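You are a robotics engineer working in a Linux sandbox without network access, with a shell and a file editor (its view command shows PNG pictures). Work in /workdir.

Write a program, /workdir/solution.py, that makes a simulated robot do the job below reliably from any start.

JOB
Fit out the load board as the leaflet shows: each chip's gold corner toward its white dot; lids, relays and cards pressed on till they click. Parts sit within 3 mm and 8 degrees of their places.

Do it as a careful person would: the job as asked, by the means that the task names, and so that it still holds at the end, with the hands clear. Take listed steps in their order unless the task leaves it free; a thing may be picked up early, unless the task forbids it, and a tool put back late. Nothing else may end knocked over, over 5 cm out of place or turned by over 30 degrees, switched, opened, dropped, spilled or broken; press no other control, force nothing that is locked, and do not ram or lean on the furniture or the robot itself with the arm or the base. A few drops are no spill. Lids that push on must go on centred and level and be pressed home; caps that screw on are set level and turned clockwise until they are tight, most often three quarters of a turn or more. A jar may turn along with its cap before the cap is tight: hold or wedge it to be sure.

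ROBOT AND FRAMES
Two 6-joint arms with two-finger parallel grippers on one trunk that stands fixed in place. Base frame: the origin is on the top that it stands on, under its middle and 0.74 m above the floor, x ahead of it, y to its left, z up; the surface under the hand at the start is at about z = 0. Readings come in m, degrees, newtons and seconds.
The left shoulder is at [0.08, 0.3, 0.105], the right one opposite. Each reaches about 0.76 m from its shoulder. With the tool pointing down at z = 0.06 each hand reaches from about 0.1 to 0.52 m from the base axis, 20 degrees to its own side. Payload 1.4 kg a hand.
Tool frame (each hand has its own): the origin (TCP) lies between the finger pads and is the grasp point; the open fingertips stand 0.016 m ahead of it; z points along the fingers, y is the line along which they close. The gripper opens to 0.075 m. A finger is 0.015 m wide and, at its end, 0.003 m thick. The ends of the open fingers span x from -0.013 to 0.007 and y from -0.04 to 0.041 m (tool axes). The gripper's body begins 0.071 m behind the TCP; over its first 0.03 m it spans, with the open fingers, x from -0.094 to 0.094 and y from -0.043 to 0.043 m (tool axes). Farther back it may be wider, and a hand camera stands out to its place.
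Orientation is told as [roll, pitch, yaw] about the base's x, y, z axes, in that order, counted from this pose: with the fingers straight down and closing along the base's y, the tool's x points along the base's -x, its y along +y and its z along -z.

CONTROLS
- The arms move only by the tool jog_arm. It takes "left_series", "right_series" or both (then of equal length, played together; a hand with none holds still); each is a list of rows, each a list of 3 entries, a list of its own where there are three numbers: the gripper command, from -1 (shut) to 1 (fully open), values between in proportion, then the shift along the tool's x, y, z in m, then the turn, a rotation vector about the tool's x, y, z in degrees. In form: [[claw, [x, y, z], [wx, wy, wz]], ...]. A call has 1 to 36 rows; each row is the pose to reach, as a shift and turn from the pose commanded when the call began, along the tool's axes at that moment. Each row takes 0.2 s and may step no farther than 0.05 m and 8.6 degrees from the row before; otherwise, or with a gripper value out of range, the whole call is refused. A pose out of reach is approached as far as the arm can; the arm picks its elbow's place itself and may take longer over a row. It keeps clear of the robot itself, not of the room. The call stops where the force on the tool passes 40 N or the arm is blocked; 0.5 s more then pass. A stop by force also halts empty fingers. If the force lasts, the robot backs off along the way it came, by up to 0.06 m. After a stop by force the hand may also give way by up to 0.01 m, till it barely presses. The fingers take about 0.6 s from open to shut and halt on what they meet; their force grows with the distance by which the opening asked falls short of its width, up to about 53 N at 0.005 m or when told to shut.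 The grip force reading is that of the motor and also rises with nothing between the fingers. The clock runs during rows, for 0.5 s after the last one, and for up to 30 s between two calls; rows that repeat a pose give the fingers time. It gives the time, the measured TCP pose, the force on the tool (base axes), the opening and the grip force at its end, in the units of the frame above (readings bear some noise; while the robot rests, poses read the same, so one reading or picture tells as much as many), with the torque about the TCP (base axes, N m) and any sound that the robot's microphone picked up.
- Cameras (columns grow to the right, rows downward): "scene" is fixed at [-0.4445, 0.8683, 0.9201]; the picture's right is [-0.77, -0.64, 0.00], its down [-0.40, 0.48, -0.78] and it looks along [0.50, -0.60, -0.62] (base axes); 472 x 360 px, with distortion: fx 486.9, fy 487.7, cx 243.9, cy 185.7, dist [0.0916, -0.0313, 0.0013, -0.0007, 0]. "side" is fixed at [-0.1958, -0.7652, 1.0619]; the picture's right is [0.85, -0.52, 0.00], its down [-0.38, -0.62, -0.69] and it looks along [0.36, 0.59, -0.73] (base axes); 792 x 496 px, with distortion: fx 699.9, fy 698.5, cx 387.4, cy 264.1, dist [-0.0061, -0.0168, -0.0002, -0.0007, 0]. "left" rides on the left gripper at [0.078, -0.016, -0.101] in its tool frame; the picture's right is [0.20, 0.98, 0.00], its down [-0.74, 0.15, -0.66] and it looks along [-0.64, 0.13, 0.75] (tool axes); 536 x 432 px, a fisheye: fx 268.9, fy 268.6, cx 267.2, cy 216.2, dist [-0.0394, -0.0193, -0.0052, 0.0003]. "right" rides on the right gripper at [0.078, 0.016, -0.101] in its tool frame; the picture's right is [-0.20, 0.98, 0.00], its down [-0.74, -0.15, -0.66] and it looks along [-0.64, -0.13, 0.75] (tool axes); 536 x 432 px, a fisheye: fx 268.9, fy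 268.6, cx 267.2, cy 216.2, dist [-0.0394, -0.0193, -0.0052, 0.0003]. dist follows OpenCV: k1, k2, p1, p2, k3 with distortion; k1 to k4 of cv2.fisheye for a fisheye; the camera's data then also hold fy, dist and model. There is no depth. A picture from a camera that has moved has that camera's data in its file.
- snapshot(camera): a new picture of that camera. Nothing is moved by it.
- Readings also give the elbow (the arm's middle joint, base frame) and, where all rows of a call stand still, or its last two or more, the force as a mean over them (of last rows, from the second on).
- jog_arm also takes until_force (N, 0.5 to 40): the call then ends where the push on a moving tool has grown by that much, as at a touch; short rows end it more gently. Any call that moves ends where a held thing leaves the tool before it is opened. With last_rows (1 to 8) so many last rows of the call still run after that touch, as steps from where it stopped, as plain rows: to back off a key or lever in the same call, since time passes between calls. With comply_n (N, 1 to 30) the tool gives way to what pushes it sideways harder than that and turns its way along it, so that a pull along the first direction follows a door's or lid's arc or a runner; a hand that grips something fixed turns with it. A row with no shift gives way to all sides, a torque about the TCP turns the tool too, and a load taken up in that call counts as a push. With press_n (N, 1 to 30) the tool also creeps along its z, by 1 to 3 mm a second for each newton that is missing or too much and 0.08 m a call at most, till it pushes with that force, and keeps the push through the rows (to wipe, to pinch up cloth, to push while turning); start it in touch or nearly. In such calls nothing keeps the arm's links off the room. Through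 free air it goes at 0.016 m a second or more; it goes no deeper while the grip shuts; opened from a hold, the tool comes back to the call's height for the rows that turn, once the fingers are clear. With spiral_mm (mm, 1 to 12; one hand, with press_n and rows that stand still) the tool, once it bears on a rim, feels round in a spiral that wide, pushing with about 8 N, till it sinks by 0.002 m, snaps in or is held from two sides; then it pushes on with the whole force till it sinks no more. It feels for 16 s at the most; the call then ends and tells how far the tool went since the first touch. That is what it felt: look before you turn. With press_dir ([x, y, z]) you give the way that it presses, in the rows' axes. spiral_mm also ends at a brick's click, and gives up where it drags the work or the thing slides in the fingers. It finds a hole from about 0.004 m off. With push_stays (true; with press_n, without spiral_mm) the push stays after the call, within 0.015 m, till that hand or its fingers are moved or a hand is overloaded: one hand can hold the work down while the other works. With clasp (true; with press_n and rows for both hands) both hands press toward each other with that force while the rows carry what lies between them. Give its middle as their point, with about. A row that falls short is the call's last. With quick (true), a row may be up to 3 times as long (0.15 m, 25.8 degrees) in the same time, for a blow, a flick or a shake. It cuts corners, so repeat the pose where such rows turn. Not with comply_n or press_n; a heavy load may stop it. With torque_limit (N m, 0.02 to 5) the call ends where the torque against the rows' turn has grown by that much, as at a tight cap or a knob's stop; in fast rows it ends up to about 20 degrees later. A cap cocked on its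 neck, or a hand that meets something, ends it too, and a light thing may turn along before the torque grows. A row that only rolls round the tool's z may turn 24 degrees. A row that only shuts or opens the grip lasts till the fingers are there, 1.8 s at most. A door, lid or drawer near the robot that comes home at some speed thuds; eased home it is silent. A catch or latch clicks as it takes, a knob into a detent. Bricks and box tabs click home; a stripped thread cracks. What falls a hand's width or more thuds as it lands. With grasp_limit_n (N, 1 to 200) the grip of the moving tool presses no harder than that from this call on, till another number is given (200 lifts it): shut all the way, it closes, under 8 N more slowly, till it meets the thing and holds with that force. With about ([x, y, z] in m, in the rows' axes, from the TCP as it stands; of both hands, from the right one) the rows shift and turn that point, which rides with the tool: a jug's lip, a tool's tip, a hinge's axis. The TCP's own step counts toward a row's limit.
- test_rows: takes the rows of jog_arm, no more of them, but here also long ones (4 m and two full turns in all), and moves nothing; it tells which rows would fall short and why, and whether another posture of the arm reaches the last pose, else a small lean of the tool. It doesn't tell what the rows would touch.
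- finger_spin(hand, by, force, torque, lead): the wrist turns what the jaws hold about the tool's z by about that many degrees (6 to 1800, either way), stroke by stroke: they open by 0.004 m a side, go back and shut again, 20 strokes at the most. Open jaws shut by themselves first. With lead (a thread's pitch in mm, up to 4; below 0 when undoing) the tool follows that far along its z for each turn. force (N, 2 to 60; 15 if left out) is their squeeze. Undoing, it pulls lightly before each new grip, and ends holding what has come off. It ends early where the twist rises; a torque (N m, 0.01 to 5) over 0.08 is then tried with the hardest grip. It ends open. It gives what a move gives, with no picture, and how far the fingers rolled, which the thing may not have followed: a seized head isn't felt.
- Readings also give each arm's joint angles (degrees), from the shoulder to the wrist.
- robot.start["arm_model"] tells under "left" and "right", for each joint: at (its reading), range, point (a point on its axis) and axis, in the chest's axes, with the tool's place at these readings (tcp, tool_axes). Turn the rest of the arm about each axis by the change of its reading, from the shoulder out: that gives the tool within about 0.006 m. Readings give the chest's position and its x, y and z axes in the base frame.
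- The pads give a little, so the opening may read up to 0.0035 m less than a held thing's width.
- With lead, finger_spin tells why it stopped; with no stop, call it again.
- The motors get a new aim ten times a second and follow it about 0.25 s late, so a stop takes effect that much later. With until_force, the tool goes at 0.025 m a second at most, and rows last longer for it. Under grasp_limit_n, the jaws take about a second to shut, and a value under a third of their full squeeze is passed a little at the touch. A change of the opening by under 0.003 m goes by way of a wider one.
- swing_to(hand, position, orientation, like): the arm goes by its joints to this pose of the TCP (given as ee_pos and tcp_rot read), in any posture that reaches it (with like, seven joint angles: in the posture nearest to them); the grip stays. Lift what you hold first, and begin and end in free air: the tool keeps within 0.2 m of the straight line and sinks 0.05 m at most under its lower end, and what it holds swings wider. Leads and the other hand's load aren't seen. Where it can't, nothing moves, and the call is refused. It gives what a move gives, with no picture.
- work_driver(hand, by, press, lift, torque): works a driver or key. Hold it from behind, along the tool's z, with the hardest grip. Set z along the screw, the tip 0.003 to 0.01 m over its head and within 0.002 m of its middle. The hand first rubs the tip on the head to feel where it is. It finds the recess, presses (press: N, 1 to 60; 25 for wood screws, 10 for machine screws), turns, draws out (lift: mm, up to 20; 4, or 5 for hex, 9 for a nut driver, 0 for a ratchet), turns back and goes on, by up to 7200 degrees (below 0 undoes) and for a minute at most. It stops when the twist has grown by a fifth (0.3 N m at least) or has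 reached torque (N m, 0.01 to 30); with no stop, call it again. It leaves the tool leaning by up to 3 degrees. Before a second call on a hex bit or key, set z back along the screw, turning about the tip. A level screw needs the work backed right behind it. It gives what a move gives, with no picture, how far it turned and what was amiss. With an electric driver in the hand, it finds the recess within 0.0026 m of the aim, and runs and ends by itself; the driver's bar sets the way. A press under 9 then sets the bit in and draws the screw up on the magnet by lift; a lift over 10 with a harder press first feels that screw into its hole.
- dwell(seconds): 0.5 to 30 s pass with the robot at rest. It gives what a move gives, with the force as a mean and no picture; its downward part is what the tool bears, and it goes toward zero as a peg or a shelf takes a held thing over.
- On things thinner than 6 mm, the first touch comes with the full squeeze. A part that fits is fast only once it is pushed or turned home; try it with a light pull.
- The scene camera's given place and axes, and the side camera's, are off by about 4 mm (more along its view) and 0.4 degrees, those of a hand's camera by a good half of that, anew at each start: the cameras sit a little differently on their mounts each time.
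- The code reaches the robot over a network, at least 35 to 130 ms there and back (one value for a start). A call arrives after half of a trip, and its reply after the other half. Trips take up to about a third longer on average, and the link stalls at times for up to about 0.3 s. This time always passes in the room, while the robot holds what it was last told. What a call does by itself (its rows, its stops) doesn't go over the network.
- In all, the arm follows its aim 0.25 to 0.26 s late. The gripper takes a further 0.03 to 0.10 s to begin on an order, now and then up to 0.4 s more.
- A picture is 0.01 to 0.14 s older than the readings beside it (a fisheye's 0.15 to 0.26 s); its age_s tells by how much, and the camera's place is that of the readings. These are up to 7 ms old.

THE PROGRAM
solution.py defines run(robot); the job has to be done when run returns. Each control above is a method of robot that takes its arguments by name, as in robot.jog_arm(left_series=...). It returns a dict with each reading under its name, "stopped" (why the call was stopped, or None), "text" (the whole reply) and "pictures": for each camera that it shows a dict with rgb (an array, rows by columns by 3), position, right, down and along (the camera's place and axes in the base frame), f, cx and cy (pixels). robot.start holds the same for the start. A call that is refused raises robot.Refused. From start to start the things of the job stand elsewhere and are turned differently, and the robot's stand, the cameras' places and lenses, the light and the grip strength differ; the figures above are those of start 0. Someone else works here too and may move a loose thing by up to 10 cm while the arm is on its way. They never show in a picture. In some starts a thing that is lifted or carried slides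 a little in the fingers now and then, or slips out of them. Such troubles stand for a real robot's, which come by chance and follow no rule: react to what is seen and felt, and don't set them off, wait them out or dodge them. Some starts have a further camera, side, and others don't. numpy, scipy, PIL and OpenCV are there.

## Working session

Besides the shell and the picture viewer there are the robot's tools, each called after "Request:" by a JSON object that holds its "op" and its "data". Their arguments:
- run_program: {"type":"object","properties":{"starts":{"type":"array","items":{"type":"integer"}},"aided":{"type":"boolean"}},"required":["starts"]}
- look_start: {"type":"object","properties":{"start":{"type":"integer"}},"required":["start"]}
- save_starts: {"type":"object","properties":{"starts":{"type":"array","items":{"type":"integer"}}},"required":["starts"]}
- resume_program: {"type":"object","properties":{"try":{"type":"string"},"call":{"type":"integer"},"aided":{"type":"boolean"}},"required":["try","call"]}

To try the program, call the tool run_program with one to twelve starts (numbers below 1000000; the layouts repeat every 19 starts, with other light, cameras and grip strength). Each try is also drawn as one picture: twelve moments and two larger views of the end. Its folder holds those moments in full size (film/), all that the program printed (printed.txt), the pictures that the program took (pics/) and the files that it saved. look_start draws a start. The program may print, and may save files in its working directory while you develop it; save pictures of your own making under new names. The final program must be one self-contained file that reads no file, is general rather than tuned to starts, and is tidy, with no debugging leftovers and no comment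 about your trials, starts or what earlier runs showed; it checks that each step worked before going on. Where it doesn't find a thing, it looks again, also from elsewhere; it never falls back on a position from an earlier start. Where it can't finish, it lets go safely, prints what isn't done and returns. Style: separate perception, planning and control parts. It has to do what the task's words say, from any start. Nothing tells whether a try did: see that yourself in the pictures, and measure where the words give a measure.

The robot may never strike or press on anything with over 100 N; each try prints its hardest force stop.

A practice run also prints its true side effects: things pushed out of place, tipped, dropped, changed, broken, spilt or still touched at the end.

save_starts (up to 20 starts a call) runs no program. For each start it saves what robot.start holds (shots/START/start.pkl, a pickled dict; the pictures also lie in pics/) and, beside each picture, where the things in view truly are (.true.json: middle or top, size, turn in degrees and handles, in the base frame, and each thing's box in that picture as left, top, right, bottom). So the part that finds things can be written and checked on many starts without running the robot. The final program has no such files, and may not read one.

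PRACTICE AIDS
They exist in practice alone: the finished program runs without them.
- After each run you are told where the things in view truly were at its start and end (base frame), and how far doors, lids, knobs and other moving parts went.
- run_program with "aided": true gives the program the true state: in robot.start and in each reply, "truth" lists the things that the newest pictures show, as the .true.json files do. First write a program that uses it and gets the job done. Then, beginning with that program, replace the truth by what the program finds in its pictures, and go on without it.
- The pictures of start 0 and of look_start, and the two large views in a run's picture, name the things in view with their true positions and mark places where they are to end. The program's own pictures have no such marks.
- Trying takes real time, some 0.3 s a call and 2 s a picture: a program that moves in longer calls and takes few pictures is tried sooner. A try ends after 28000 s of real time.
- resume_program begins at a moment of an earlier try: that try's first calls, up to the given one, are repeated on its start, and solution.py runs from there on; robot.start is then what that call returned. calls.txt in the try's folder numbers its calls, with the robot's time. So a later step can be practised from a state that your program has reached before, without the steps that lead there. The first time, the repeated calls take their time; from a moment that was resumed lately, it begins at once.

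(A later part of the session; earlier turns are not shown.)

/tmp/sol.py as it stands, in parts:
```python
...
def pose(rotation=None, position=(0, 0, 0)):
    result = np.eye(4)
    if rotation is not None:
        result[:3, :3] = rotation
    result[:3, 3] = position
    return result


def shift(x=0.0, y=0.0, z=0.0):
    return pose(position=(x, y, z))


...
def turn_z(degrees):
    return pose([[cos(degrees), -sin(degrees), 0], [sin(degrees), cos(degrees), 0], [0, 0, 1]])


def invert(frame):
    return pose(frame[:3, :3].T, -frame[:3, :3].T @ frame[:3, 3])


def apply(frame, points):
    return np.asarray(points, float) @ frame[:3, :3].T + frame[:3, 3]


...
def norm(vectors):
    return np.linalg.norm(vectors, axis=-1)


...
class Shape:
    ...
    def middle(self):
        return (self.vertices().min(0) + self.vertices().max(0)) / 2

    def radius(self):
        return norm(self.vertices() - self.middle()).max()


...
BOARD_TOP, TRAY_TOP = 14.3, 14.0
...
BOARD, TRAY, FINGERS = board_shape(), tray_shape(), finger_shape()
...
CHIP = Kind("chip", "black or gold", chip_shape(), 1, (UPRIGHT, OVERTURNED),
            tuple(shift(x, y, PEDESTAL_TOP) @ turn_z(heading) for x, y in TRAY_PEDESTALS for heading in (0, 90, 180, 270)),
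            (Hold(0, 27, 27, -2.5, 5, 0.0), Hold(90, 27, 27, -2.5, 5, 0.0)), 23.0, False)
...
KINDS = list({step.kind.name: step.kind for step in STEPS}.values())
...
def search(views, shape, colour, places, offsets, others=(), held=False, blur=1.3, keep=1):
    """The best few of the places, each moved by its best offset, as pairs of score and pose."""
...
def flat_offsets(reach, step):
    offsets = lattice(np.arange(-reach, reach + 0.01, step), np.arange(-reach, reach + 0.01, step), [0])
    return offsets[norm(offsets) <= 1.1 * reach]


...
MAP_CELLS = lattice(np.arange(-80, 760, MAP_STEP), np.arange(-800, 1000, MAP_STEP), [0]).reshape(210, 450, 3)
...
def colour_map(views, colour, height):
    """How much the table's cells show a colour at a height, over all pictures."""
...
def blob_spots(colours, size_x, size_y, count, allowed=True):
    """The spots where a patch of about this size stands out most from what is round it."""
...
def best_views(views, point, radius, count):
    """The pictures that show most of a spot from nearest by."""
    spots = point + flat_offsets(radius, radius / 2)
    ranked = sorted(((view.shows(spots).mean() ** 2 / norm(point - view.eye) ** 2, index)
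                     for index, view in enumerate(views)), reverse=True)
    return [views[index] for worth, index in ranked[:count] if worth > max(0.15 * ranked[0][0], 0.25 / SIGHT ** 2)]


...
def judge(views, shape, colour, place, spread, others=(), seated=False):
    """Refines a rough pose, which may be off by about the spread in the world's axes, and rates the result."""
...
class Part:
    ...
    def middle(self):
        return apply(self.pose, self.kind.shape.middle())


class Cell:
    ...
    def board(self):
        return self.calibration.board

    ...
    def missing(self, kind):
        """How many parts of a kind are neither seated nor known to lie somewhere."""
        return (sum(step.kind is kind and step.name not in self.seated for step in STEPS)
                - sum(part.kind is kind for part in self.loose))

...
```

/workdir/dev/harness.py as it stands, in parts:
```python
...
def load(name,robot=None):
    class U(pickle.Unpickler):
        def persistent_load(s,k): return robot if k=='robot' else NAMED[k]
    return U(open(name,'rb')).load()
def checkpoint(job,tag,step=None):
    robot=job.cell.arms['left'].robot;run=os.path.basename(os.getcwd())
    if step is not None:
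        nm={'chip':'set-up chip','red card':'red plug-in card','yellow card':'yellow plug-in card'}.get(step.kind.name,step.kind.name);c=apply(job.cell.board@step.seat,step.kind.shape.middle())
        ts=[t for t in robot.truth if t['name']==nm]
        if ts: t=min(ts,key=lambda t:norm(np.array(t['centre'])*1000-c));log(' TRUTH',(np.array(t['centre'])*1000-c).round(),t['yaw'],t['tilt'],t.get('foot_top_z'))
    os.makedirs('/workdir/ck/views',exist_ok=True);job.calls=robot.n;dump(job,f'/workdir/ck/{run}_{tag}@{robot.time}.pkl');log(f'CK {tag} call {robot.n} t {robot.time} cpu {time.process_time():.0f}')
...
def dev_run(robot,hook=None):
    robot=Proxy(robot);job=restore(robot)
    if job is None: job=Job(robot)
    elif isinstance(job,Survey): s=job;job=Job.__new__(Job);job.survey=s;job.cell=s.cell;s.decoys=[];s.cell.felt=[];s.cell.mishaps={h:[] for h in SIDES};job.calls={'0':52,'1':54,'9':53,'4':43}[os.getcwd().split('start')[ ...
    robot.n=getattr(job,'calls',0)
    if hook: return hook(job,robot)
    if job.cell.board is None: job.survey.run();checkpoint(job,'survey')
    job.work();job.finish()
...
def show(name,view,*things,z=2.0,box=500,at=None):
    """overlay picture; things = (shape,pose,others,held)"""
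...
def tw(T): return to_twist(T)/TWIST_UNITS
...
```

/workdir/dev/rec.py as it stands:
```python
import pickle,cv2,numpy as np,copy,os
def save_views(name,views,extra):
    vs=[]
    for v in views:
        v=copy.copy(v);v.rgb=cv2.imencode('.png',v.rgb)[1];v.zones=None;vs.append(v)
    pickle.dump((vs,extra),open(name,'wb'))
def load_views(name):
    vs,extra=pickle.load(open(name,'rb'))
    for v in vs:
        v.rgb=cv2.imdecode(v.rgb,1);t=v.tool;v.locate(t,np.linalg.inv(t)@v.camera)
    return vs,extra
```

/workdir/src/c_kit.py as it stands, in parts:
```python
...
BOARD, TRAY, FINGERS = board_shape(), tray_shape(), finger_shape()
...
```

```bash
cd /workdir; cat dev/stub_survey.py; cat > solution.py <<'F'
import sys;sys.path[:0]=['/workdir/dev']
from harness import *
def hook(job,robot):
    job.survey.run();checkpoint(job,'survey')
    c=job.cell
    print('tray',None if c.tray is None else (c.tray[:3,3].round(),round(float(np.degrees(np.arctan2(c.tray[1,0],c.tray[0,0]))))),'missing',[k.name for k in KINDS if c.missing(k)],'chips',[p.middle.round() for p in c.loose if p.kind is CHIP])
def run(robot): dev_run(robot,hook)
F
ls ck/*survey* | wc -l; ls ck/*survey* | sed 's/.*\///;s/_survey.*//' | tr '\n' ' '
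```

```text
import os;os.environ['OMP_NUM_THREADS']=os.environ['OPENBLAS_NUM_THREADS']='1'
import sys,time;sys.path[:0]=['/workdir/src','/workdir/dev']
from l_survey import *
from rec import *
np.set_printoptions(precision=2,suppress=True,linewidth=170)
def run(robot):
    t=time.time();cell=Cell(robot);s=Survey(cell)
    f=Arm.follow
    def follow(self,way,**k):
        f(self,way,**k);print(self.hand[0],len(way),(self.joints-way[-1]).round(2))
    Arm.follow=follow
    try: s.run()
    finally:
        save_views('survey.pkl',s.views,dict(cal=cell.calibration))
    print(len(s.views),Counter(x.hand for x in cell.calibration.sightings),cell.board[:3,3],round(time.time()-t),round(time.process_time()))
57
014_start0 014_start1 014_start4 014_start9 027_start10 027_start16 027_start3 027_start7 028_start19 028_start21 028_start24 028_start25 028_start28 028_start32 028_start33 028_start36 032_start61 033_start46 033_start49 033_start50 033_start51 033_start53 033_start55 033_start56 034_start58 034_start60 034_start64 034_start68 034_start70 034_start73 035_start76 035_start78 035_start81 035_start82 035_start84 035_start87 035_start89 038_start100 038_start104 038_start105 038_start109 038_start110 038_start112 038_start95 038_start99 039_start115 039_start116 039_start117 039_start120 039_start121 039_start123 039_start125 039_start126 039_start127 039_start128 039_start130 039_start132 
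```

Request:
{"op": "run_program", "data": {"starts": [70459], "aided": true}}

```text
start 70459: the program ran to its end; ended at 106 s after 52 calls; force stops 0; side effects: none; picture: runs/043_start70459/film.png
truly, at the start (base frame, m): contact block middle [0.444, 0.154, 0.009], turned 101.0 degrees; chip nest middle [0.259, 0.327, 0.007], turned -64.0 degrees; set-up chip middle [0.301, -0.143, 0.025], turned -91.0 degrees; heat sink middle [0.459, -0.188, 0.014], turned -79.0 degrees; contact block middle [0.334, 0.444, 0.009], turned -28.0 degrees; chip nest middle [0.173, 0.332, 0.007], turned 100.0 degrees; set-up chip middle [0.301, -0.191, 0.025], turned -1.0 degrees; heat sink middle [0.348, -0.105, 0.018], turned 13.0 degrees; socket lid middle [0.38, 0.363, 0.005], turned 141.0 degrees; socket lid middle [0.496, 0.336, 0.005], turned -73.0 degrees; orange relay middle [0.181, -0.073, 0.015], turned -60.0 degrees; white relay middle [0.138, -0.123, 0.015], turned -116.0 degrees; orange relay middle [0.431, 0.011, 0.015], turned -96.0 degrees; orange relay middle [0.347, -0.289, 0.015], turned 119.0 degrees; red plug-in card middle [0.113, 0.006, 0.004], turned 0.0 degrees; yellow plug-in card middle [0.414, -0.057, 0.011], turned -90.0 degrees
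truly, at the end (base frame, m): contact block middle [0.444, 0.154, 0.009], turned 101.0 degrees; chip nest middle [0.259, 0.327, 0.007], turned -64.0 degrees; set-up chip middle [0.301, -0.143, 0.025], turned -91.0 degrees; heat sink middle [0.459, -0.188, 0.014], turned -79.0 degrees; contact block middle [0.334, 0.444, 0.009], turned -28.0 degrees; chip nest middle [0.173, 0.332, 0.007], turned 100.0 degrees; set-up chip middle [0.301, -0.191, 0.025], turned -1.0 degrees; heat sink middle [0.348, -0.105, 0.018], turned 13.0 degrees; socket lid middle [0.38, 0.363, 0.005], turned 141.0 degrees; socket lid middle [0.496, 0.336, 0.005], turned -73.0 degrees; orange relay middle [0.181, -0.073, 0.015], turned -60.0 degrees; white relay middle [0.138, -0.123, 0.015], turned -116.0 degrees; orange relay middle [0.431, 0.011, 0.015], turned -96.0 degrees; orange relay middle [0.347, -0.289, 0.015], turned 119.0 degrees; red plug-in card middle [0.113, 0.006, 0.004], turned 0.0 degrees; yellow plug-in card middle [0.414, -0.057, 0.011], turned -90.0 degrees
tray (array([ 307., -163.,    1.]), -1) missing ['chip'] chips [array([ 287., -189.,   27.])]
```

```bash
cd /workdir; cp dev/bak/solution_v1.py solution.py; cat src/f_search.py; sed -n 14,62p src/c_kit.py; sed -n 100,175p src/d_view.py
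```

```text
from e_calibration import *


# ======================================================================================================================
# Perception: colours, and the search for a shape of a given colour
# ======================================================================================================================

TABLE_RGB = np.array([100.0, 126.0, 155.0])

# Ranges of log(B / R), log(G * G / (R * B)) and brightness, in a picture balanced so that the table shows as above.
COLOURS = {
    "table": ((0.31, 0.66), (-0.14, 0.20), (0.42, 1.6)),
    "green": ((-0.10, 0.95), (0.22, 3.0), (0.2, 1.6)),
    "tan": ((-0.64, -0.06), (-0.18, 0.38), (0.5, 2.0)),
    "blue": ((0.70, 3.0), (-0.55, 0.12), (0.3, 2.0)),
    "black": ((-0.25, 0.38), (-0.35, 0.22), (-1.0, 0.55)),
    "white": ((-0.18, 0.27), (-0.22, 0.14), (0.5, 3.0)),
    "grey": ((0.02, 0.31), (-0.22, 0.10), (0.42, 1.3)),
    "orange": ((-3.0, -0.62), (-0.48, 0.42), (0.3, 3.0)),
    "yellow": ((-3.0, -0.45), (0.42, 3.0), (0.4, 3.0)),
    "gold": ((-3.0, -0.35), (-0.55, 3.0), (0.5, 3.0)),
    "brass": ((-3.0, -0.35), (-0.55, 3.0), (0.2, 3.0)),
    "red": ((-3.0, -0.25), (-3.0, -0.45), (0.2, 3.0)),
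}
COLOUR_SOFTNESS = (0.10, 0.12, 0.12)
PLUG_COLOUR = "black or brass"


def table_colour(view, last):
    """The table's colour, which is the bluest common one in a picture; the last one seen if too little of it shows."""
    spots = lattice(np.arange(-450, 451, 15), np.arange(-450, 451, 15), [0]) + (*view.eye[:2], 0)
    colours = lookup(view.rgb, view.project(spots[view.shows(spots)])) + 4.0
    red, green, blue = np.log(colours).T
    middle, span = (0.35, 0.4) if last is None else (np.log(last[2] / last[0]), 0.15)
    table = (abs(blue - red - middle) < span) & (abs(2 * green - red - blue - 0.07) < 0.15) & (colours[:, 2] > 70)
    if table.any():
        table &= blue - red > np.percentile((blue - red)[table], 90) - 0.14
    return np.median(colours[table], 0) if table.sum() > 60 else last


def likeness(view, colour, rgb):
    """How well pixels of the view go with a named colour, from 0 to 1."""
    balanced = (rgb + np.float32(4)) * (TABLE_RGB / view.table_colour).astype(np.float32)
    red, green, blue = np.moveaxis(np.log(balanced), -1, 0)
    measures = (blue - red, 2 * green - red - blue, balanced.max(-1) / np.float32(TABLE_RGB.max()))
    return np.max([np.prod([np.clip(np.minimum(measure - low, high - measure) / softness + 0.5, 0, 1)
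                            for measure, (low, high), softness in zip(measures, COLOURS[name], COLOUR_SOFTNESS)], 0)
                   for name in colour.split(" or ")], 0)


def evidence(view, colours, middle, radius, blur):
    """The likenesses to colours and the gradient tensor in a window round a point, and the window's corner."""
    half = int(1.15 * radius / view.pixel_size(middle)) + 10
    corner = np.clip(view.project(middle).astype(int) - half, 0, np.array(view.rgb.shape[1::-1]) - 8)
    window = view.rgb[corner[1]:corner[1] + 2 * half, corner[0]:corner[0] + 2 * half]
    smooth = cv2.GaussianBlur(window.astype(np.float32), (0, 0), 0.6 * blur)
    across, down = cv2.Sobel(smooth, -1, 1, 0) / 8, cv2.Sobel(smooth, -1, 0, 1) / 8
    tensor = np.dstack([(across * across).mean(2), (across * down).mean(2), (down * down).mean(2)])
    return [cv2.GaussianBlur(likeness(view, colour, smooth), (0, 0), 0.5 * blur) for colour in colours], tensor, corner


def outline_pairs(view, shape, place, points, tangents, gap):
    """For the edge points on a shape's outline, points a gap inside and outside of it."""
    eye = apply(invert(place), view.eye)
    aside = unit(np.cross(tangents, points - eye)) * gap
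    ahead, behind = (shape.blocks(eye, points + side * aside, np.inf, 0.0) for side in (1, -1))
    inward = aside * np.where(ahead, 1, -1)[:, None]
    return np.stack([points + inward, points - inward], 1)[ahead != behind]


def match_scores(view, shape, colour, places, offsets, others=(), held=False, blur=1.3):
    """How well the shape fits the picture at each place, moved by each offset, and how much of it is in sight."""
    middle = apply(places[0], shape.middle())
    moves = (view.project(middle + offsets) - view.project(middle))[:, None]
    colours = [colour] + [PLUG_COLOUR] * bool(len(shape.plug))
    likes, tensor, corner = evidence(view, colours, middle, shape.radius() + norm(offsets).max() + 6, blur)
    texture = np.clip(cv2.GaussianBlur(np.sqrt(tensor[..., 0] + tensor[..., 2]), (0, 0), 1.5) / 3, 0, 1)
    scores, counts = np.zeros((len(places), len(offsets))), np.zeros(len(places))
    for index, place in enumerate(places):
        points, tangents, _ = visible_edges(view, shape, place, others, held)
        points, tangents = points[::1 + len(points) // 130], tangents[::1 + len(points) // 130]
        body = points[:, 2] > (PLUG_LENGTH - 0.1 if len(shape.plug) else -1)
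        pairs = outline_pairs(view, shape, place, points[body], tangents[body], 1.4 * blur * view.pixel_size(middle))
        if len(points) < 12 or len(pairs) < 6:
            continue
        if len(shape.inlays):
            shown = in_sight(view, shape, place, shape.inlays.reshape(-1, 3), others, held).reshape(-1, 2).all(1)
            pairs = np.concatenate([pairs, shape.inlays[shown]])
        inside, outside = (lookup(likes[0], view.project(apply(place, pairs[:, side])) - corner + moves) for side in (0, 1))
        pixels, normals = image_normals(view, place, points, tangents)
        xx, xy, yy = np.moveaxis(lookup(tensor, pixels - corner + moves), -1, 0)
        across = np.maximum(0, xx * normals[:, 0] ** 2 + 2 * xy * normals.prod(1) + yy * normals[:, 1] ** 2)
        across, along = np.sqrt(across), np.sqrt(np.maximum(0, xx + yy - across))
        sharpness = (np.maximum(0, across - along) / (across + 2)).mean(1)
        scores[index], counts[index] = inside.mean(1) - 0.7 * outside.mean(1) + sharpness, len(points)
        if len(shape.plug):
            plug = view.project(apply(place, shape.plug[in_sight(view, shape, place, shape.plug, others, held)]))
            votes = lookup(likes[1], plug - corner + moves) * lookup(texture, plug - corner + moves) - 0.3
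            scores[index] += 0.6 * votes.sum(1) / max(len(plug), 10)
    return scores, counts


def search(views, shape, colour, places, offsets, others=(), held=False, blur=1.3, keep=1):
    """The best few of the places, each moved by its best offset, as pairs of score and pose."""
    scores, counts = zip(*[match_scores(view, shape, colour, places, offsets, others, held, blur) for view in views])
    shares = np.minimum(np.array(counts), 40)[..., None]
    scores = (np.array(scores) * shares).sum(0) / np.maximum(shares.sum(0), 20)
    return [(scores[index].max(), pose(position=offsets[scores[index].argmax()]) @ places[index])
            for index in np.argsort(-scores.max(1))[:keep]]


def flat_offsets(reach, step):
    offsets = lattice(np.arange(-reach, reach + 0.01, step), np.arange(-reach, reach + 0.01, step), [0])
    return offsets[norm(offsets) <= 1.1 * reach]


def turned_about(place, point, turn):
    """The pose turned, in the world's axes, about a point."""
    return pose(position=point) @ turn @ pose(position=-np.asarray(point)) @ place
SLOTS_Y, SLOT_TOP, SLOT_SIDE = (108.0, -108.0), 11.5, 5.95
CARD_HEIGHT, HANDLE_MIDDLE, CARD_LEAN = 47.0, 41.7, 82.3
PLUG_LENGTH, RELAY_HEIGHT = 8.4, 29.8
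TRAY_SLOTS = ((74, 42), (74, -42))
TRAY_HOLES = ((26, 60), (26, -60))
TRAY_POCKETS = ((-72, 60), (-72, 20), (-72, -20), (-72, -60))
TRAY_PEDESTALS, PEDESTAL_TOP = ((-18, 24), (-18, -24)), 22.0


def board_shape():
    shape = Shape(3.0)
    shape.solid(0, 0, *BOARD_SIZE, -3.6, 0)
    shape.rectangle(0, 0, 0, *BOARD_SIZE)
    shape.solid(0, 0, *BASE_SIZE, -BOARD_TOP, -3.6)
    shape.rectangle(0, 0, -3.6, *BASE_SIZE)
    for y in SITES_Y:
        shape.rectangle(SITE_X, y, 0, 22.1, 22.1)
        shape.rectangle(SITE_X, y, 0, 44.6, 58.8, drawn=True)
        shape.circle(SITE_X - 28, y + 25.1, 0, 3.1)
        for side in (-1, 1):
            shape.rod(SITE_X, y + side * PIN_Y, 2.5, 0, PIN_TOP)
    for y in SOCKETS_Y:
        shape.box(SOCKET_X, y, 17.95, 22.8, 0, SOCKET_TOP)
        shape.rectangle(SOCKET_X, y, SOCKET_TOP, 8.6, 14.85)
    for y in SLOTS_Y:
        shape.box(0, y, 67.7, 2 * SLOT_SIDE, 0, SLOT_TOP)
        shape.rectangle(0, y, SLOT_TOP, 56.7, 3.0)
    return shape


def tray_shape():
    shape = Shape(3.5)
    shape.box(0, 0, 183.6, 163.6, 0, TRAY_TOP)
    for x, y in TRAY_SLOTS:
        shape.rectangle(x, y, TRAY_TOP, 2.6, 58)
    for x, y in TRAY_HOLES:
        shape.circle(x, y, TRAY_TOP, 9.7)
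    for x, y in TRAY_POCKETS:
        shape.rectangle(x, y, TRAY_TOP, 9.5, 15.5)
    for x, y in TRAY_PEDESTALS:
        shape.solid(x, y, 16, 16, TRAY_TOP, PEDESTAL_TOP - 0.5)
    return shape


def with_pin_holes(shape, top):
    for side in (-1, 1):
        shape.circle(0, side * PIN_Y, top, 2.8)
    return shape

def image_normals(view, place, points, tangents):
    pixels = view.project(apply(place, points))
    along = unit(view.project(apply(place, points + 0.1 * tangents)) - pixels)
    return pixels, np.c_[-along[:, 1], along[:, 0]]


def stand_apart(points, tangents, pixels, normals, least=2.8):
    """Which edge points have no other edge running close beside them in the picture."""
    pairs = cKDTree(pixels).query_pairs(least + 1.5, output_type="ndarray")
    first, second = np.vstack([pairs, pairs[:, ::-1]]).T
    close = ((abs(np.sum((pixels[second] - pixels[first]) * normals[first], 1)) < least)
             & (abs(np.sum(normals[first] * normals[second], 1)) > 0.6)
             & (norm(np.cross(points[second] - points[first], tangents[first])) > 1))
    return ~np.isin(np.arange(len(points)), first[close])


def find_edges(view, place, samples, reach):
    """Searches across each edge point for the three clearest steps in the picture."""
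    points, tangents, drawn = samples
    pixels, normals = image_normals(view, place, points, tangents)
    steps = np.arange(-reach - 3, reach + 3.01, 0.5)
    across = pixels[:, None] + normals[:, None] * steps[:, None]
    along = normals[:, None, ::-1] * (1, -1)
    profiles = lookup(view.rgb, np.stack([across - along, across, across + along]), cv2.INTER_CUBIC).mean(0)
    response = norm(gaussian_filter1d(profiles, 1.6, axis=1, order=1)) * 2 / np.sqrt(3)
    if drawn.any():
        grey = profiles[drawn].mean(2)
        response[drawn] = np.maximum(0, gaussian_filter1d(grey, 2, axis=1) - gaussian_filter1d(grey, 4, axis=1))
    before, here, after = response[:, 5:-7], response[:, 6:-6], response[:, 7:-5]
    offsets = steps[6:-6] + 0.25 * (before - after) / np.minimum(before - 2 * here + after, -1e-9)
    strengths = np.where((here > before) & (here >= after) & (here > 1.2), here, 0)
    best = np.argsort(-strengths, 1)[:, :3]
    strengths, offsets = np.take_along_axis(strengths, best, 1), np.take_along_axis(offsets, best, 1)
    offsets[strengths <= 0.2 * strengths[:, :1]] = 99
    return Edges(points, pixels, normals, offsets, strengths, stand_apart(points, tangents, pixels, normals))


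def edge_jacobian(view, place, points, normals):
    """How far each edge point moves across its edge for a twist of the shape."""
    moved = view.project(apply(place, points + np.vstack([np.zeros(3), 0.01 * np.eye(3)])[:, None]))
    gradient = np.sum((moved[1:] - moved[0]) * normals, 2).T / 0.01
    return np.c_[gradient, np.cross(points, gradient)]


def prior_terms(prior, place):
    """The prior's weighted residual and its derivative by a twist of the shape."""
    weights = 1 / (np.asarray(prior.spread) * TWIST_UNITS)
    into = invert(prior.frame) @ place
    return weights * to_twist(into @ invert(prior.pose) @ prior.frame), weights[:, None] * adjoint(into)


def refine(views, shape, place, prior, others=(), held=False, reaches=(4, 2.5, 2)):
    """Fits a shape's edges to those in the pictures, starting near its pose."""
    fit = Fit(place, np.zeros((6, 6)), 0.0, 0)
    for reach in reaches:
        samples = [(view, visible_edges(view, shape, place, others, held)) for view in views]
        found = [(view, find_edges(view, place, seen, reach)) for view, seen in samples if len(seen[0]) > 3]
        if not found:
            break
        jacobian = np.vstack([edge_jacobian(view, place, edges.points, edges.normals) for view, edges in found])
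        edges = Edges(*map(np.concatenate, zip(*[edges for _, edges in found])))
        prior_residual, prior_jacobian = prior_terms(prior, place)
        twist, rows = np.zeros(6), np.arange(len(jacobian))
        for scale in reach * np.array([0.7, 0.55, 0.45, 0.35, 0.3, 0.25]):
            nearest = abs(edges.offsets - (jacobian @ twist)[:, None]).argmin(1)
            offsets, strengths = edges.offsets[rows, nearest], edges.strengths[rows, nearest]
            residual = offsets - jacobian @ twist
            weights = 2 * strengths ** 2 / (strengths ** 2 + 9) / (1 + (residual / scale) ** 2) ** 2
            weights *= np.where(edges.apart, 1, 0.15) * (offsets < 50)
            information = jacobian.T @ (jacobian * weights[:, None])
            twist = np.linalg.solve(information + prior_jacobian.T @ prior_jacobian,
                                    jacobian.T @ (weights * np.minimum(offsets, 50)) - prior_jacobian.T @ prior_residual)
        place = place @ from_twist(twist)
        support = np.average(np.exp(-(residual / 0.9) ** 2), weights=np.where(edges.apart, 1, 0.3))
        fit = Fit(place, information, support, len(rows))
    return fit
```

```bash
mkdir -p /tmp/w; cd /tmp/w; cat > t1.py <<'E'
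import sys;sys.path[:0]=['/workdir/dev']
from harness import *
import harness
job=load(glob.glob('/workdir/ck/043_start70459_survey*')[0]);s=job.survey;c=job.cell;views=s.views
near_board = norm(MAP_CELLS - c.board[:3, 3]) < 420
for spot in blob_spots(colour_map(views, "grey", TRAY_TOP), 170, 150, 3, near_board):
    seen_in = best_views(views, spot, 80, 3)
    places = [pose(position=spot) @ turn_z(heading) for heading in range(-45, 46, 3)]
    r=search(seen_in, TRAY, "grey", places, flat_offsets(36, 3), blur=2.0,keep=5)
    print(spot,len(seen_in))
    for sc,p in r:
        m=judge(seen_in, TRAY, "grey", p, (5, 5, 1, 0.4, 0.4, 3))
        print('  ',round(sc,2),tw(p),round(m.quality,2),tw(m.pose))
seen_in = best_views(views, c.tray[:3,3], 80, 3)
m=judge(seen_in, TRAY, "grey", shift(319,-167)@turn_z(-1), (5, 5, 1, 0.4, 0.4, 3));print(m.quality,tw(m.pose))
for v in seen_in: harness.show('t',v,(TRAY,c.tray,(),False),z=2.5)
for v in seen_in: harness.show('t',v,(TRAY,m.pose,(),False),z=2.5)
ims=[cv2.imread(f) for f in sorted(glob.glob('s0*_t.jpg'))];n=len(ims)//2
cv2.imwrite('/tmp/m.png',np.vstack([np.hstack(ims[:n]),np.hstack(ims[n:])]))
E
rm -f s0*; python t1.py
```

```text
[ 308. -168.    0.] 3
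   1.27 [ 308. -165.    0.    0.    0.    0.] 2.09 [ 306.62 -163.45    1.2    -0.29    0.32   -0.9 ]
   1.23 [ 308. -165.    0.    0.    0.   -3.] 2.09 [ 306.62 -163.46    1.2    -0.29    0.31   -0.91]
   1.01 [ 308. -165.    0.    0.    0.    3.] 2.09 [ 306.62 -163.46    1.21   -0.29    0.32   -0.9 ]
   0.94 [ 305. -165.    0.    0.    0.   -6.] 2.09 [ 306.61 -163.47    1.2    -0.3     0.31   -0.92]
   0.78 [ 308. -168.    0.    0.    0.    6.] 1.27 [ 306.25 -167.42    0.47    0.47   -0.28    2.72]
[-80.  16.   0.] 3
   0.41 [-71.   7.   0.   0.   0. -39.] 0.5 [-68.52   4.93   0.57  -0.28  -0.01 -40.13]
   0.4 [-83.   7.   0.   0.   0. -33.] 0.59 [-84.32   6.7    0.54  -0.15  -0.12 -31.37]
   0.4 [-83.   4.   0.   0.   0. -30.] 0.59 [-84.23   6.22   0.82  -0.18  -0.04 -30.77]
   0.38 [-74.  13.   0.   0.   0. -42.] 0.48 [-73.52  12.4    0.71  -0.15  -0.   -41.9 ]
   0.38 [-83.  10.   0.   0.   0. -36.] 0.55 [-81.21   9.23   0.61  -0.03  -0.29 -34.33]
[ -4. 388.   0.] 3
   0.31 [-10. 424.   0.   0.   0.  -3.] 0.46 [-11.92 422.75  -2.43   0.39   0.6   -2.21]
   0.3 [ -7. 421.   0.   0.   0.  -6.] 0.44 [ -6.22 420.96  -1.45   0.35   0.3   -6.78]
   0.29 [-16. 409.   0.   0.   0.   3.] 0.43 [-14.75 410.29  -2.66   0.36   0.49   0.61]
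   0.28 [-13. 421.   0.   0.   0.   0.] 0.45 [-13.16 421.73  -2.52   0.31   0.71  -1.15]
   0.27 [-16. 409.   0.   0.   0.   6.] 0.42 [-14.57 411.21  -0.5    0.09   0.05   5.75]
1.1559433859037487 [ 316.55 -163.42    1.32   -0.18   -0.13   -0.79]
```

View /tmp/m.png

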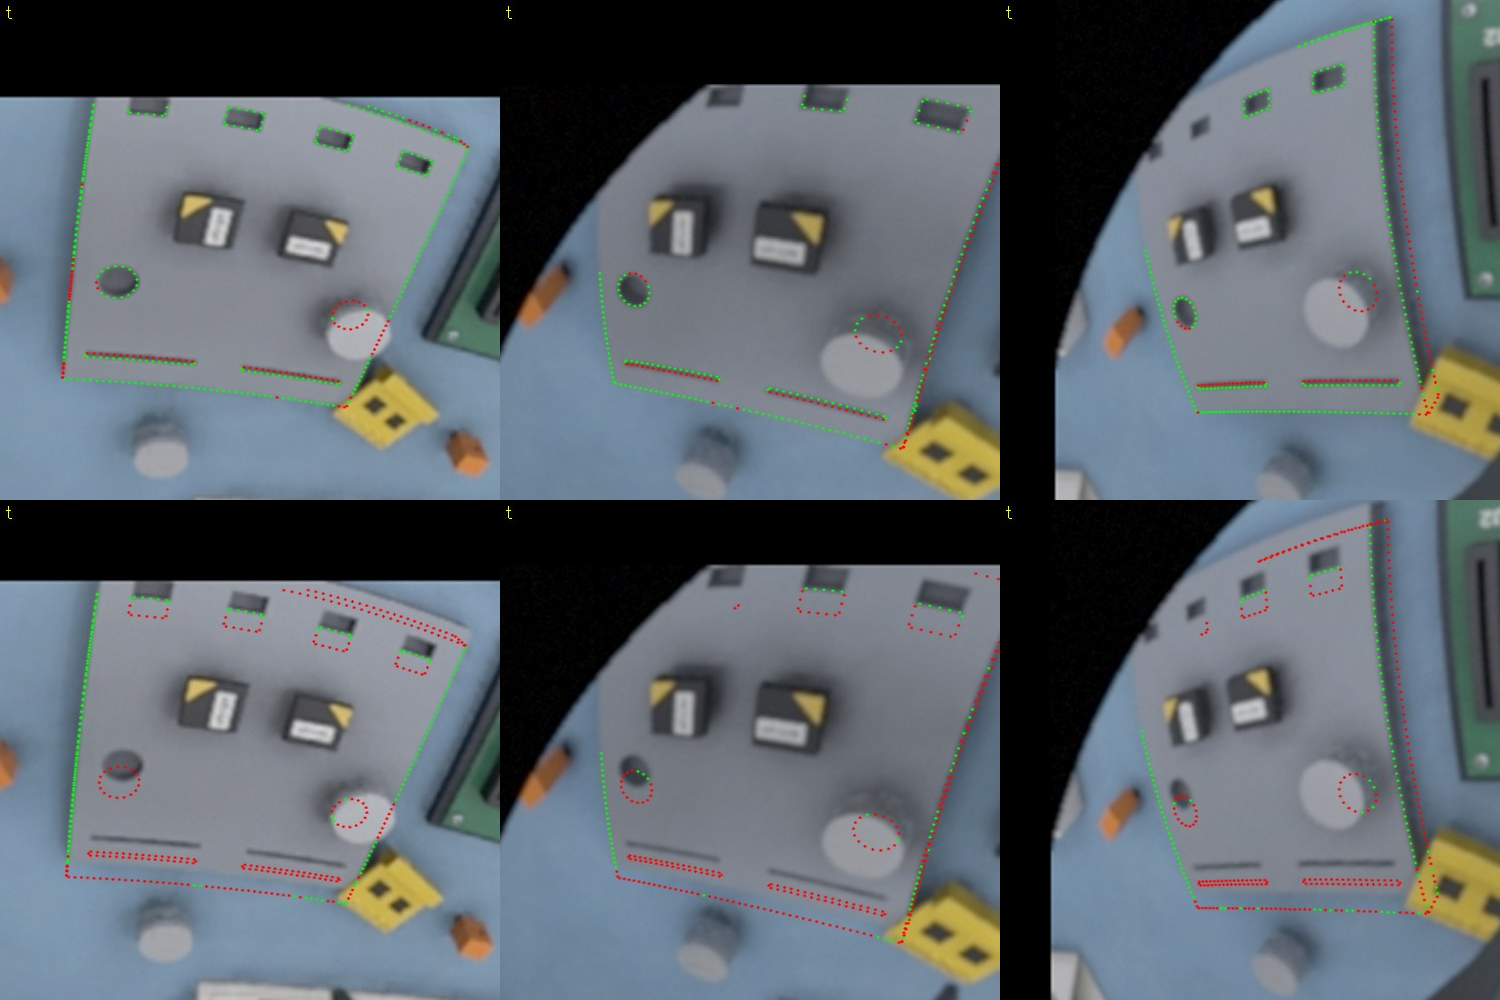

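```bash
cd /tmp/w; cat /workdir/runs/043_start70459/log.txt; sed -n 88,125p /workdir/src/c_kit.py; sed -n 165,221p /workdir/src/c_kit.py; cat > t2.py <<'E'
import sys;sys.path[:0]=['/workdir/dev']
from harness import *
import harness
job=load(glob.glob('/workdir/ck/043_start70459_survey*')[0]);s=job.survey;c=job.cell;views=s.views
print(tw(c.board),[(p.kind.name,p.middle.round().tolist()) for p in c.loose])
others=[(BOARD,c.board),(TRAY,c.tray)];kind=CHIP;tray=c.tray
for home in kind.homes:
    seen_in = best_views(views, apply(tray @ home, kind.shape.middle()), kind.shape.radius(), 3)
    score, place = search(seen_in, kind.shape, kind.colour, [tray@home], flat_offsets(3, 1), others)[0]
    m=judge(seen_in, kind.shape, kind.colour, place, (2, 2, 1.5, 1.5, 1.5, 3), others)
    print(tw(home),round(score,2),round(m.quality,2),tw(invert(tray@home)@m.pose),[(v.hand,round(judge([v], kind.shape, kind.colour, place, (2, 2, 1.5, 1.5, 1.5, 3), others).quality,2)) for v in seen_in])
    if m.quality>1.2 or True:
        for v in seen_in: harness.show('t',v,(CHIP.shape,m.pose,others,False),z=4,box=240)
ims=[cv2.imread(f) for f in sorted(glob.glob('s0*_t.jpg'))]
while len(ims)%6: ims.append(ims[0]*0)
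cv2.imwrite('/tmp/m.png',np.vstack([np.hstack(ims[i:i+6]) for i in range(0,len(ims),6)]))
E
rm -f s0*; python t2.py
```

```text
 find chip [(1.89, [287.0, -189.0, 27.0], 1.0), (1.39, [287.0, -142.0, 26.0], 1.0)] #52
 find heat sink [(1.97, [445.0, -187.0, 16.0], 1.0), (1.62, [334.0, -105.0, 19.0], 1.0)] #52
CK survey call 52 t 105.5 cpu 32 #52
    return with_pin_holes(shape, top)


def chip_shape():
    shape = Shape(1.5)
    for size, bottom, top, edge in ((26.9, 0, 1.5, 0), (25.55, 1.5, 5, 5)):
        shape.solid(0, 0, size, size, bottom, top)
        shape.rectangle(0, 0, edge, size, size)
    shape.rectangle(4.0, -1.4, 5, 8.5, 19.4)
    shape.line((-1.05, 12.7, 5), (-12.7, 1.05, 5))
    return shape


def lid_shape():
    shape = Shape(1.8)
    shape.box(0, 0, 41.8, 56.0, 0.3, 8.7)
    shape.circle(0, 0, 8.7, 9.33)
    return with_pin_holes(shape, 8.7)


def sink_shape():
    shape = Shape(1.5)
    shape.cylinder(0, 0, 16.05, 11.9, 28)
    shape.rod(0, 0, 8.5, 0, 11.9)
    return shape


def relay_shape():
    shape = Shape(1.5)
    shape.box(0, 0, 15.6, 20.6, PLUG_LENGTH, RELAY_HEIGHT)
    shape.box(0, 0, 7.6, 13.6, 0, PLUG_LENGTH)
    shape.plug = np.vstack([lattice((-3.8, 3.8), (-4.5, -1.5, 1.5, 4.5), (2, 4, 6)), lattice((-1.6, 1.6), (-6.8, 6.8), (2, 4, 6)),
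                            lattice((-1.8, 0, 1.8), (-4.5, -1.5, 1.5, 4.5), [0])])
    return shape


def card_shape():
    shape = Shape(1.8)

def relay(colour):
    return Kind(colour + " relay", colour, relay_shape(), 2, (UPRIGHT, ON_SIDE, ON_END, OVERTURNED),
                tuple(shift(x, y, 6) for x, y in TRAY_POCKETS),
                (Hold(0, 21, 16, 13, 30, 0.0), Hold(90, 16, 21, 13, 30, 0.0)), SOCKET_TOP, True)


def card(colour):
    return Kind(colour + " card", colour + " or brass", card_shape(), 2, (turn_x(CARD_LEAN), OVERTURNED, ON_SIDE),
                tuple(shift(x, y, 4.5) @ turn_z(90) for x, y in TRAY_SLOTS),
                (Hold(90, 56, 10.5, 36.4, 47, 0.0), Hold(0, 10.5, 56, 36.4, 47, 4.0)), SLOT_TOP, True)


BLOCK = plate("contact block", "tan", block_shape(), 10, False)
NEST = plate("chip nest", "blue", nest_shape(), 13, False)._replace(holds=(Hold(0, 56, 42, 0, 13, 0.0),))
LID = plate("socket lid", "black", lid_shape(), 9, True)._replace(bore=9.3)
CHIP = Kind("chip", "black or gold", chip_shape(), 1, (UPRIGHT, OVERTURNED),
            tuple(shift(x, y, PEDESTAL_TOP) @ turn_z(heading) for x, y in TRAY_PEDESTALS for heading in (0, 90, 180, 270)),
            (Hold(0, 27, 27, -2.5, 5, 0.0), Hold(90, 27, 27, -2.5, 5, 0.0)), 23.0, False)
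SINK = Kind("heat sink", "white", sink_shape(), ROUND, (UPRIGHT, OVERTURNED, ON_SIDE),
            tuple(shift(x, y, 4) for x, y in TRAY_HOLES),
            tuple(Hold(heading, 32, 8, 12, 28, 0.0) for heading in range(0, 180, 30)), 32.0, False)
RELAYS = ORANGE_RELAY, WHITE_RELAY = relay("orange"), relay("white")
CARDS = (card("red"), card("yellow"))


def leaflet_steps():
    """The steps in the leaflet's order; a step's base is the step that it builds on."""
    steps, below = [], (None, None)
    for kind, height in ((BLOCK, 0.0), (NEST, 10.0), (CHIP, 16.8), (LID, 23.0), (SINK, 22.0)):
        names = [f"{kind.name} on site {number}" for number in (1, 2)]
        steps += [Step(name, kind, shift(SITE_X, y, height), base) for name, y, base in zip(names, SITES_Y, below)]
        below = names
    for number, (kind, y) in enumerate(zip((ORANGE_RELAY, WHITE_RELAY, ORANGE_RELAY, ORANGE_RELAY), SOCKETS_Y), 1):
        steps.append(Step(f"{kind.name} in K{number}", kind, shift(SOCKET_X, y, 0.3), None))
    for number, (kind, y) in enumerate(zip(CARDS, SLOTS_Y), 1):
        steps.append(Step(f"{kind.name} in J{number}", kind, shift(0, y, 1.5), None))
    return steps


STEPS = leaflet_steps()
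KINDS = list({step.kind.name: step.kind for step in STEPS}.values())


def is_small(kind):
    return kind.shape.radius() < 28


def twins(kind):
    """The turns that leave a part the same."""
    return [turn_z(360 * index / kind.symmetry) for index in range(kind.symmetry)]


def resting(kind, turn, x, y, floor=0.0):
    """The pose of a part that lies turned in this way with its middle over a spot."""
    place = turn @ pose(position=-kind.shape.middle())
    return shift(x, y, floor + 0.15 - apply(place, kind.shape.vertices())[:, 2].min()) @ place
[276.64  76.06  14.3    0.     0.    -0.31] [('contact block', [323.0, 444.0, 8.0]), ('contact block', [431.0, 155.0, 9.0]), ('chip nest', [159.0, 334.0, 6.0]), ('chip nest', [247.0, 329.0, 5.0]), ('chip', [287.0, -189.0, 27.0]), ('socket lid', [369.0, 363.0, 3.0]), ('socket lid', [485.0, 336.0, 4.0]), ('heat sink', [445.0, -187.0, 16.0]), ('heat sink', [334.0, -105.0, 19.0]), ('orange relay', [418.0, 10.0, 15.0]), ('orange relay', [167.0, -71.0, 15.0]), ('orange relay', [332.0, -287.0, 15.0]), ('white relay', [124.0, -121.0, 15.0]), ('red card', [99.0, 8.0, 5.0]), ('yellow card', [401.0, -57.0, 11.0])]
[-18.  24.  22.   0.   0.   0.] 0.85 1.39 [-1.87 -2.61  0.18  0.2   1.51 -0.73] [('left', np.float64(1.72)), ('left', np.float64(1.73)), ('right', np.float64(1.52))]
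[-18.  24.  22.   0.   0.  90.] 0.76 1.18 [-3.08  0.38 -0.85 -0.49  0.15  0.77] [('left', np.float64(1.33)), ('left', np.float64(1.43)), ('right', np.float64(1.27))]
[-18.  24.  22.   0.   0. 180.] 0.79 1.22 [ 2.31  1.57  1.03  0.41 -0.28  1.94] [('left', np.float64(1.43)), ('left', np.float64(1.48)), ('right', np.float64(1.29))]
[-18.  24.  22.  -0.  -0. -90.] 0.76 1.18 [ 1.17 -2.17  0.97 -0.95  0.32  1.74] [('left', np.float64(1.32)), ('left', np.float64(1.48)), ('right', np.float64(1.32))]
[-18. -24.  22.   0.   0.   0.] 0.97 1.53 [-1.69 -1.94  0.95 -0.    0.21  0.39] [('right', np.float64(1.55)), ('left', np.float64(1.49)), ('right', np.float64(1.62))]
[-18. -24.  22.   0.   0.  90.] 1.1 1.89 [-1.82  1.7   1.21 -0.13 -0.14  0.16] [('right', np.float64(1.96)), ('left', np.float64(1.8)), ('right', np.float64(2.03))]
[-18. -24.  22.   0.   0. 180.] 0.95 1.51 [ 1.68  2.12  0.88  0.3  -0.11  0.71] [('right', np.float64(1.5)), ('left', np.float64(1.46)), ('right', np.float64(1.61))]
[-18. -24.  22.  -0.  -0. -90.] 0.97 1.56 [ 2.16 -1.76  1.09 -0.23  0.11 -0.08] [('right', np.float64(1.51)), ('left', np.float64(1.49)), ('right', np.float64(1.68))]
```

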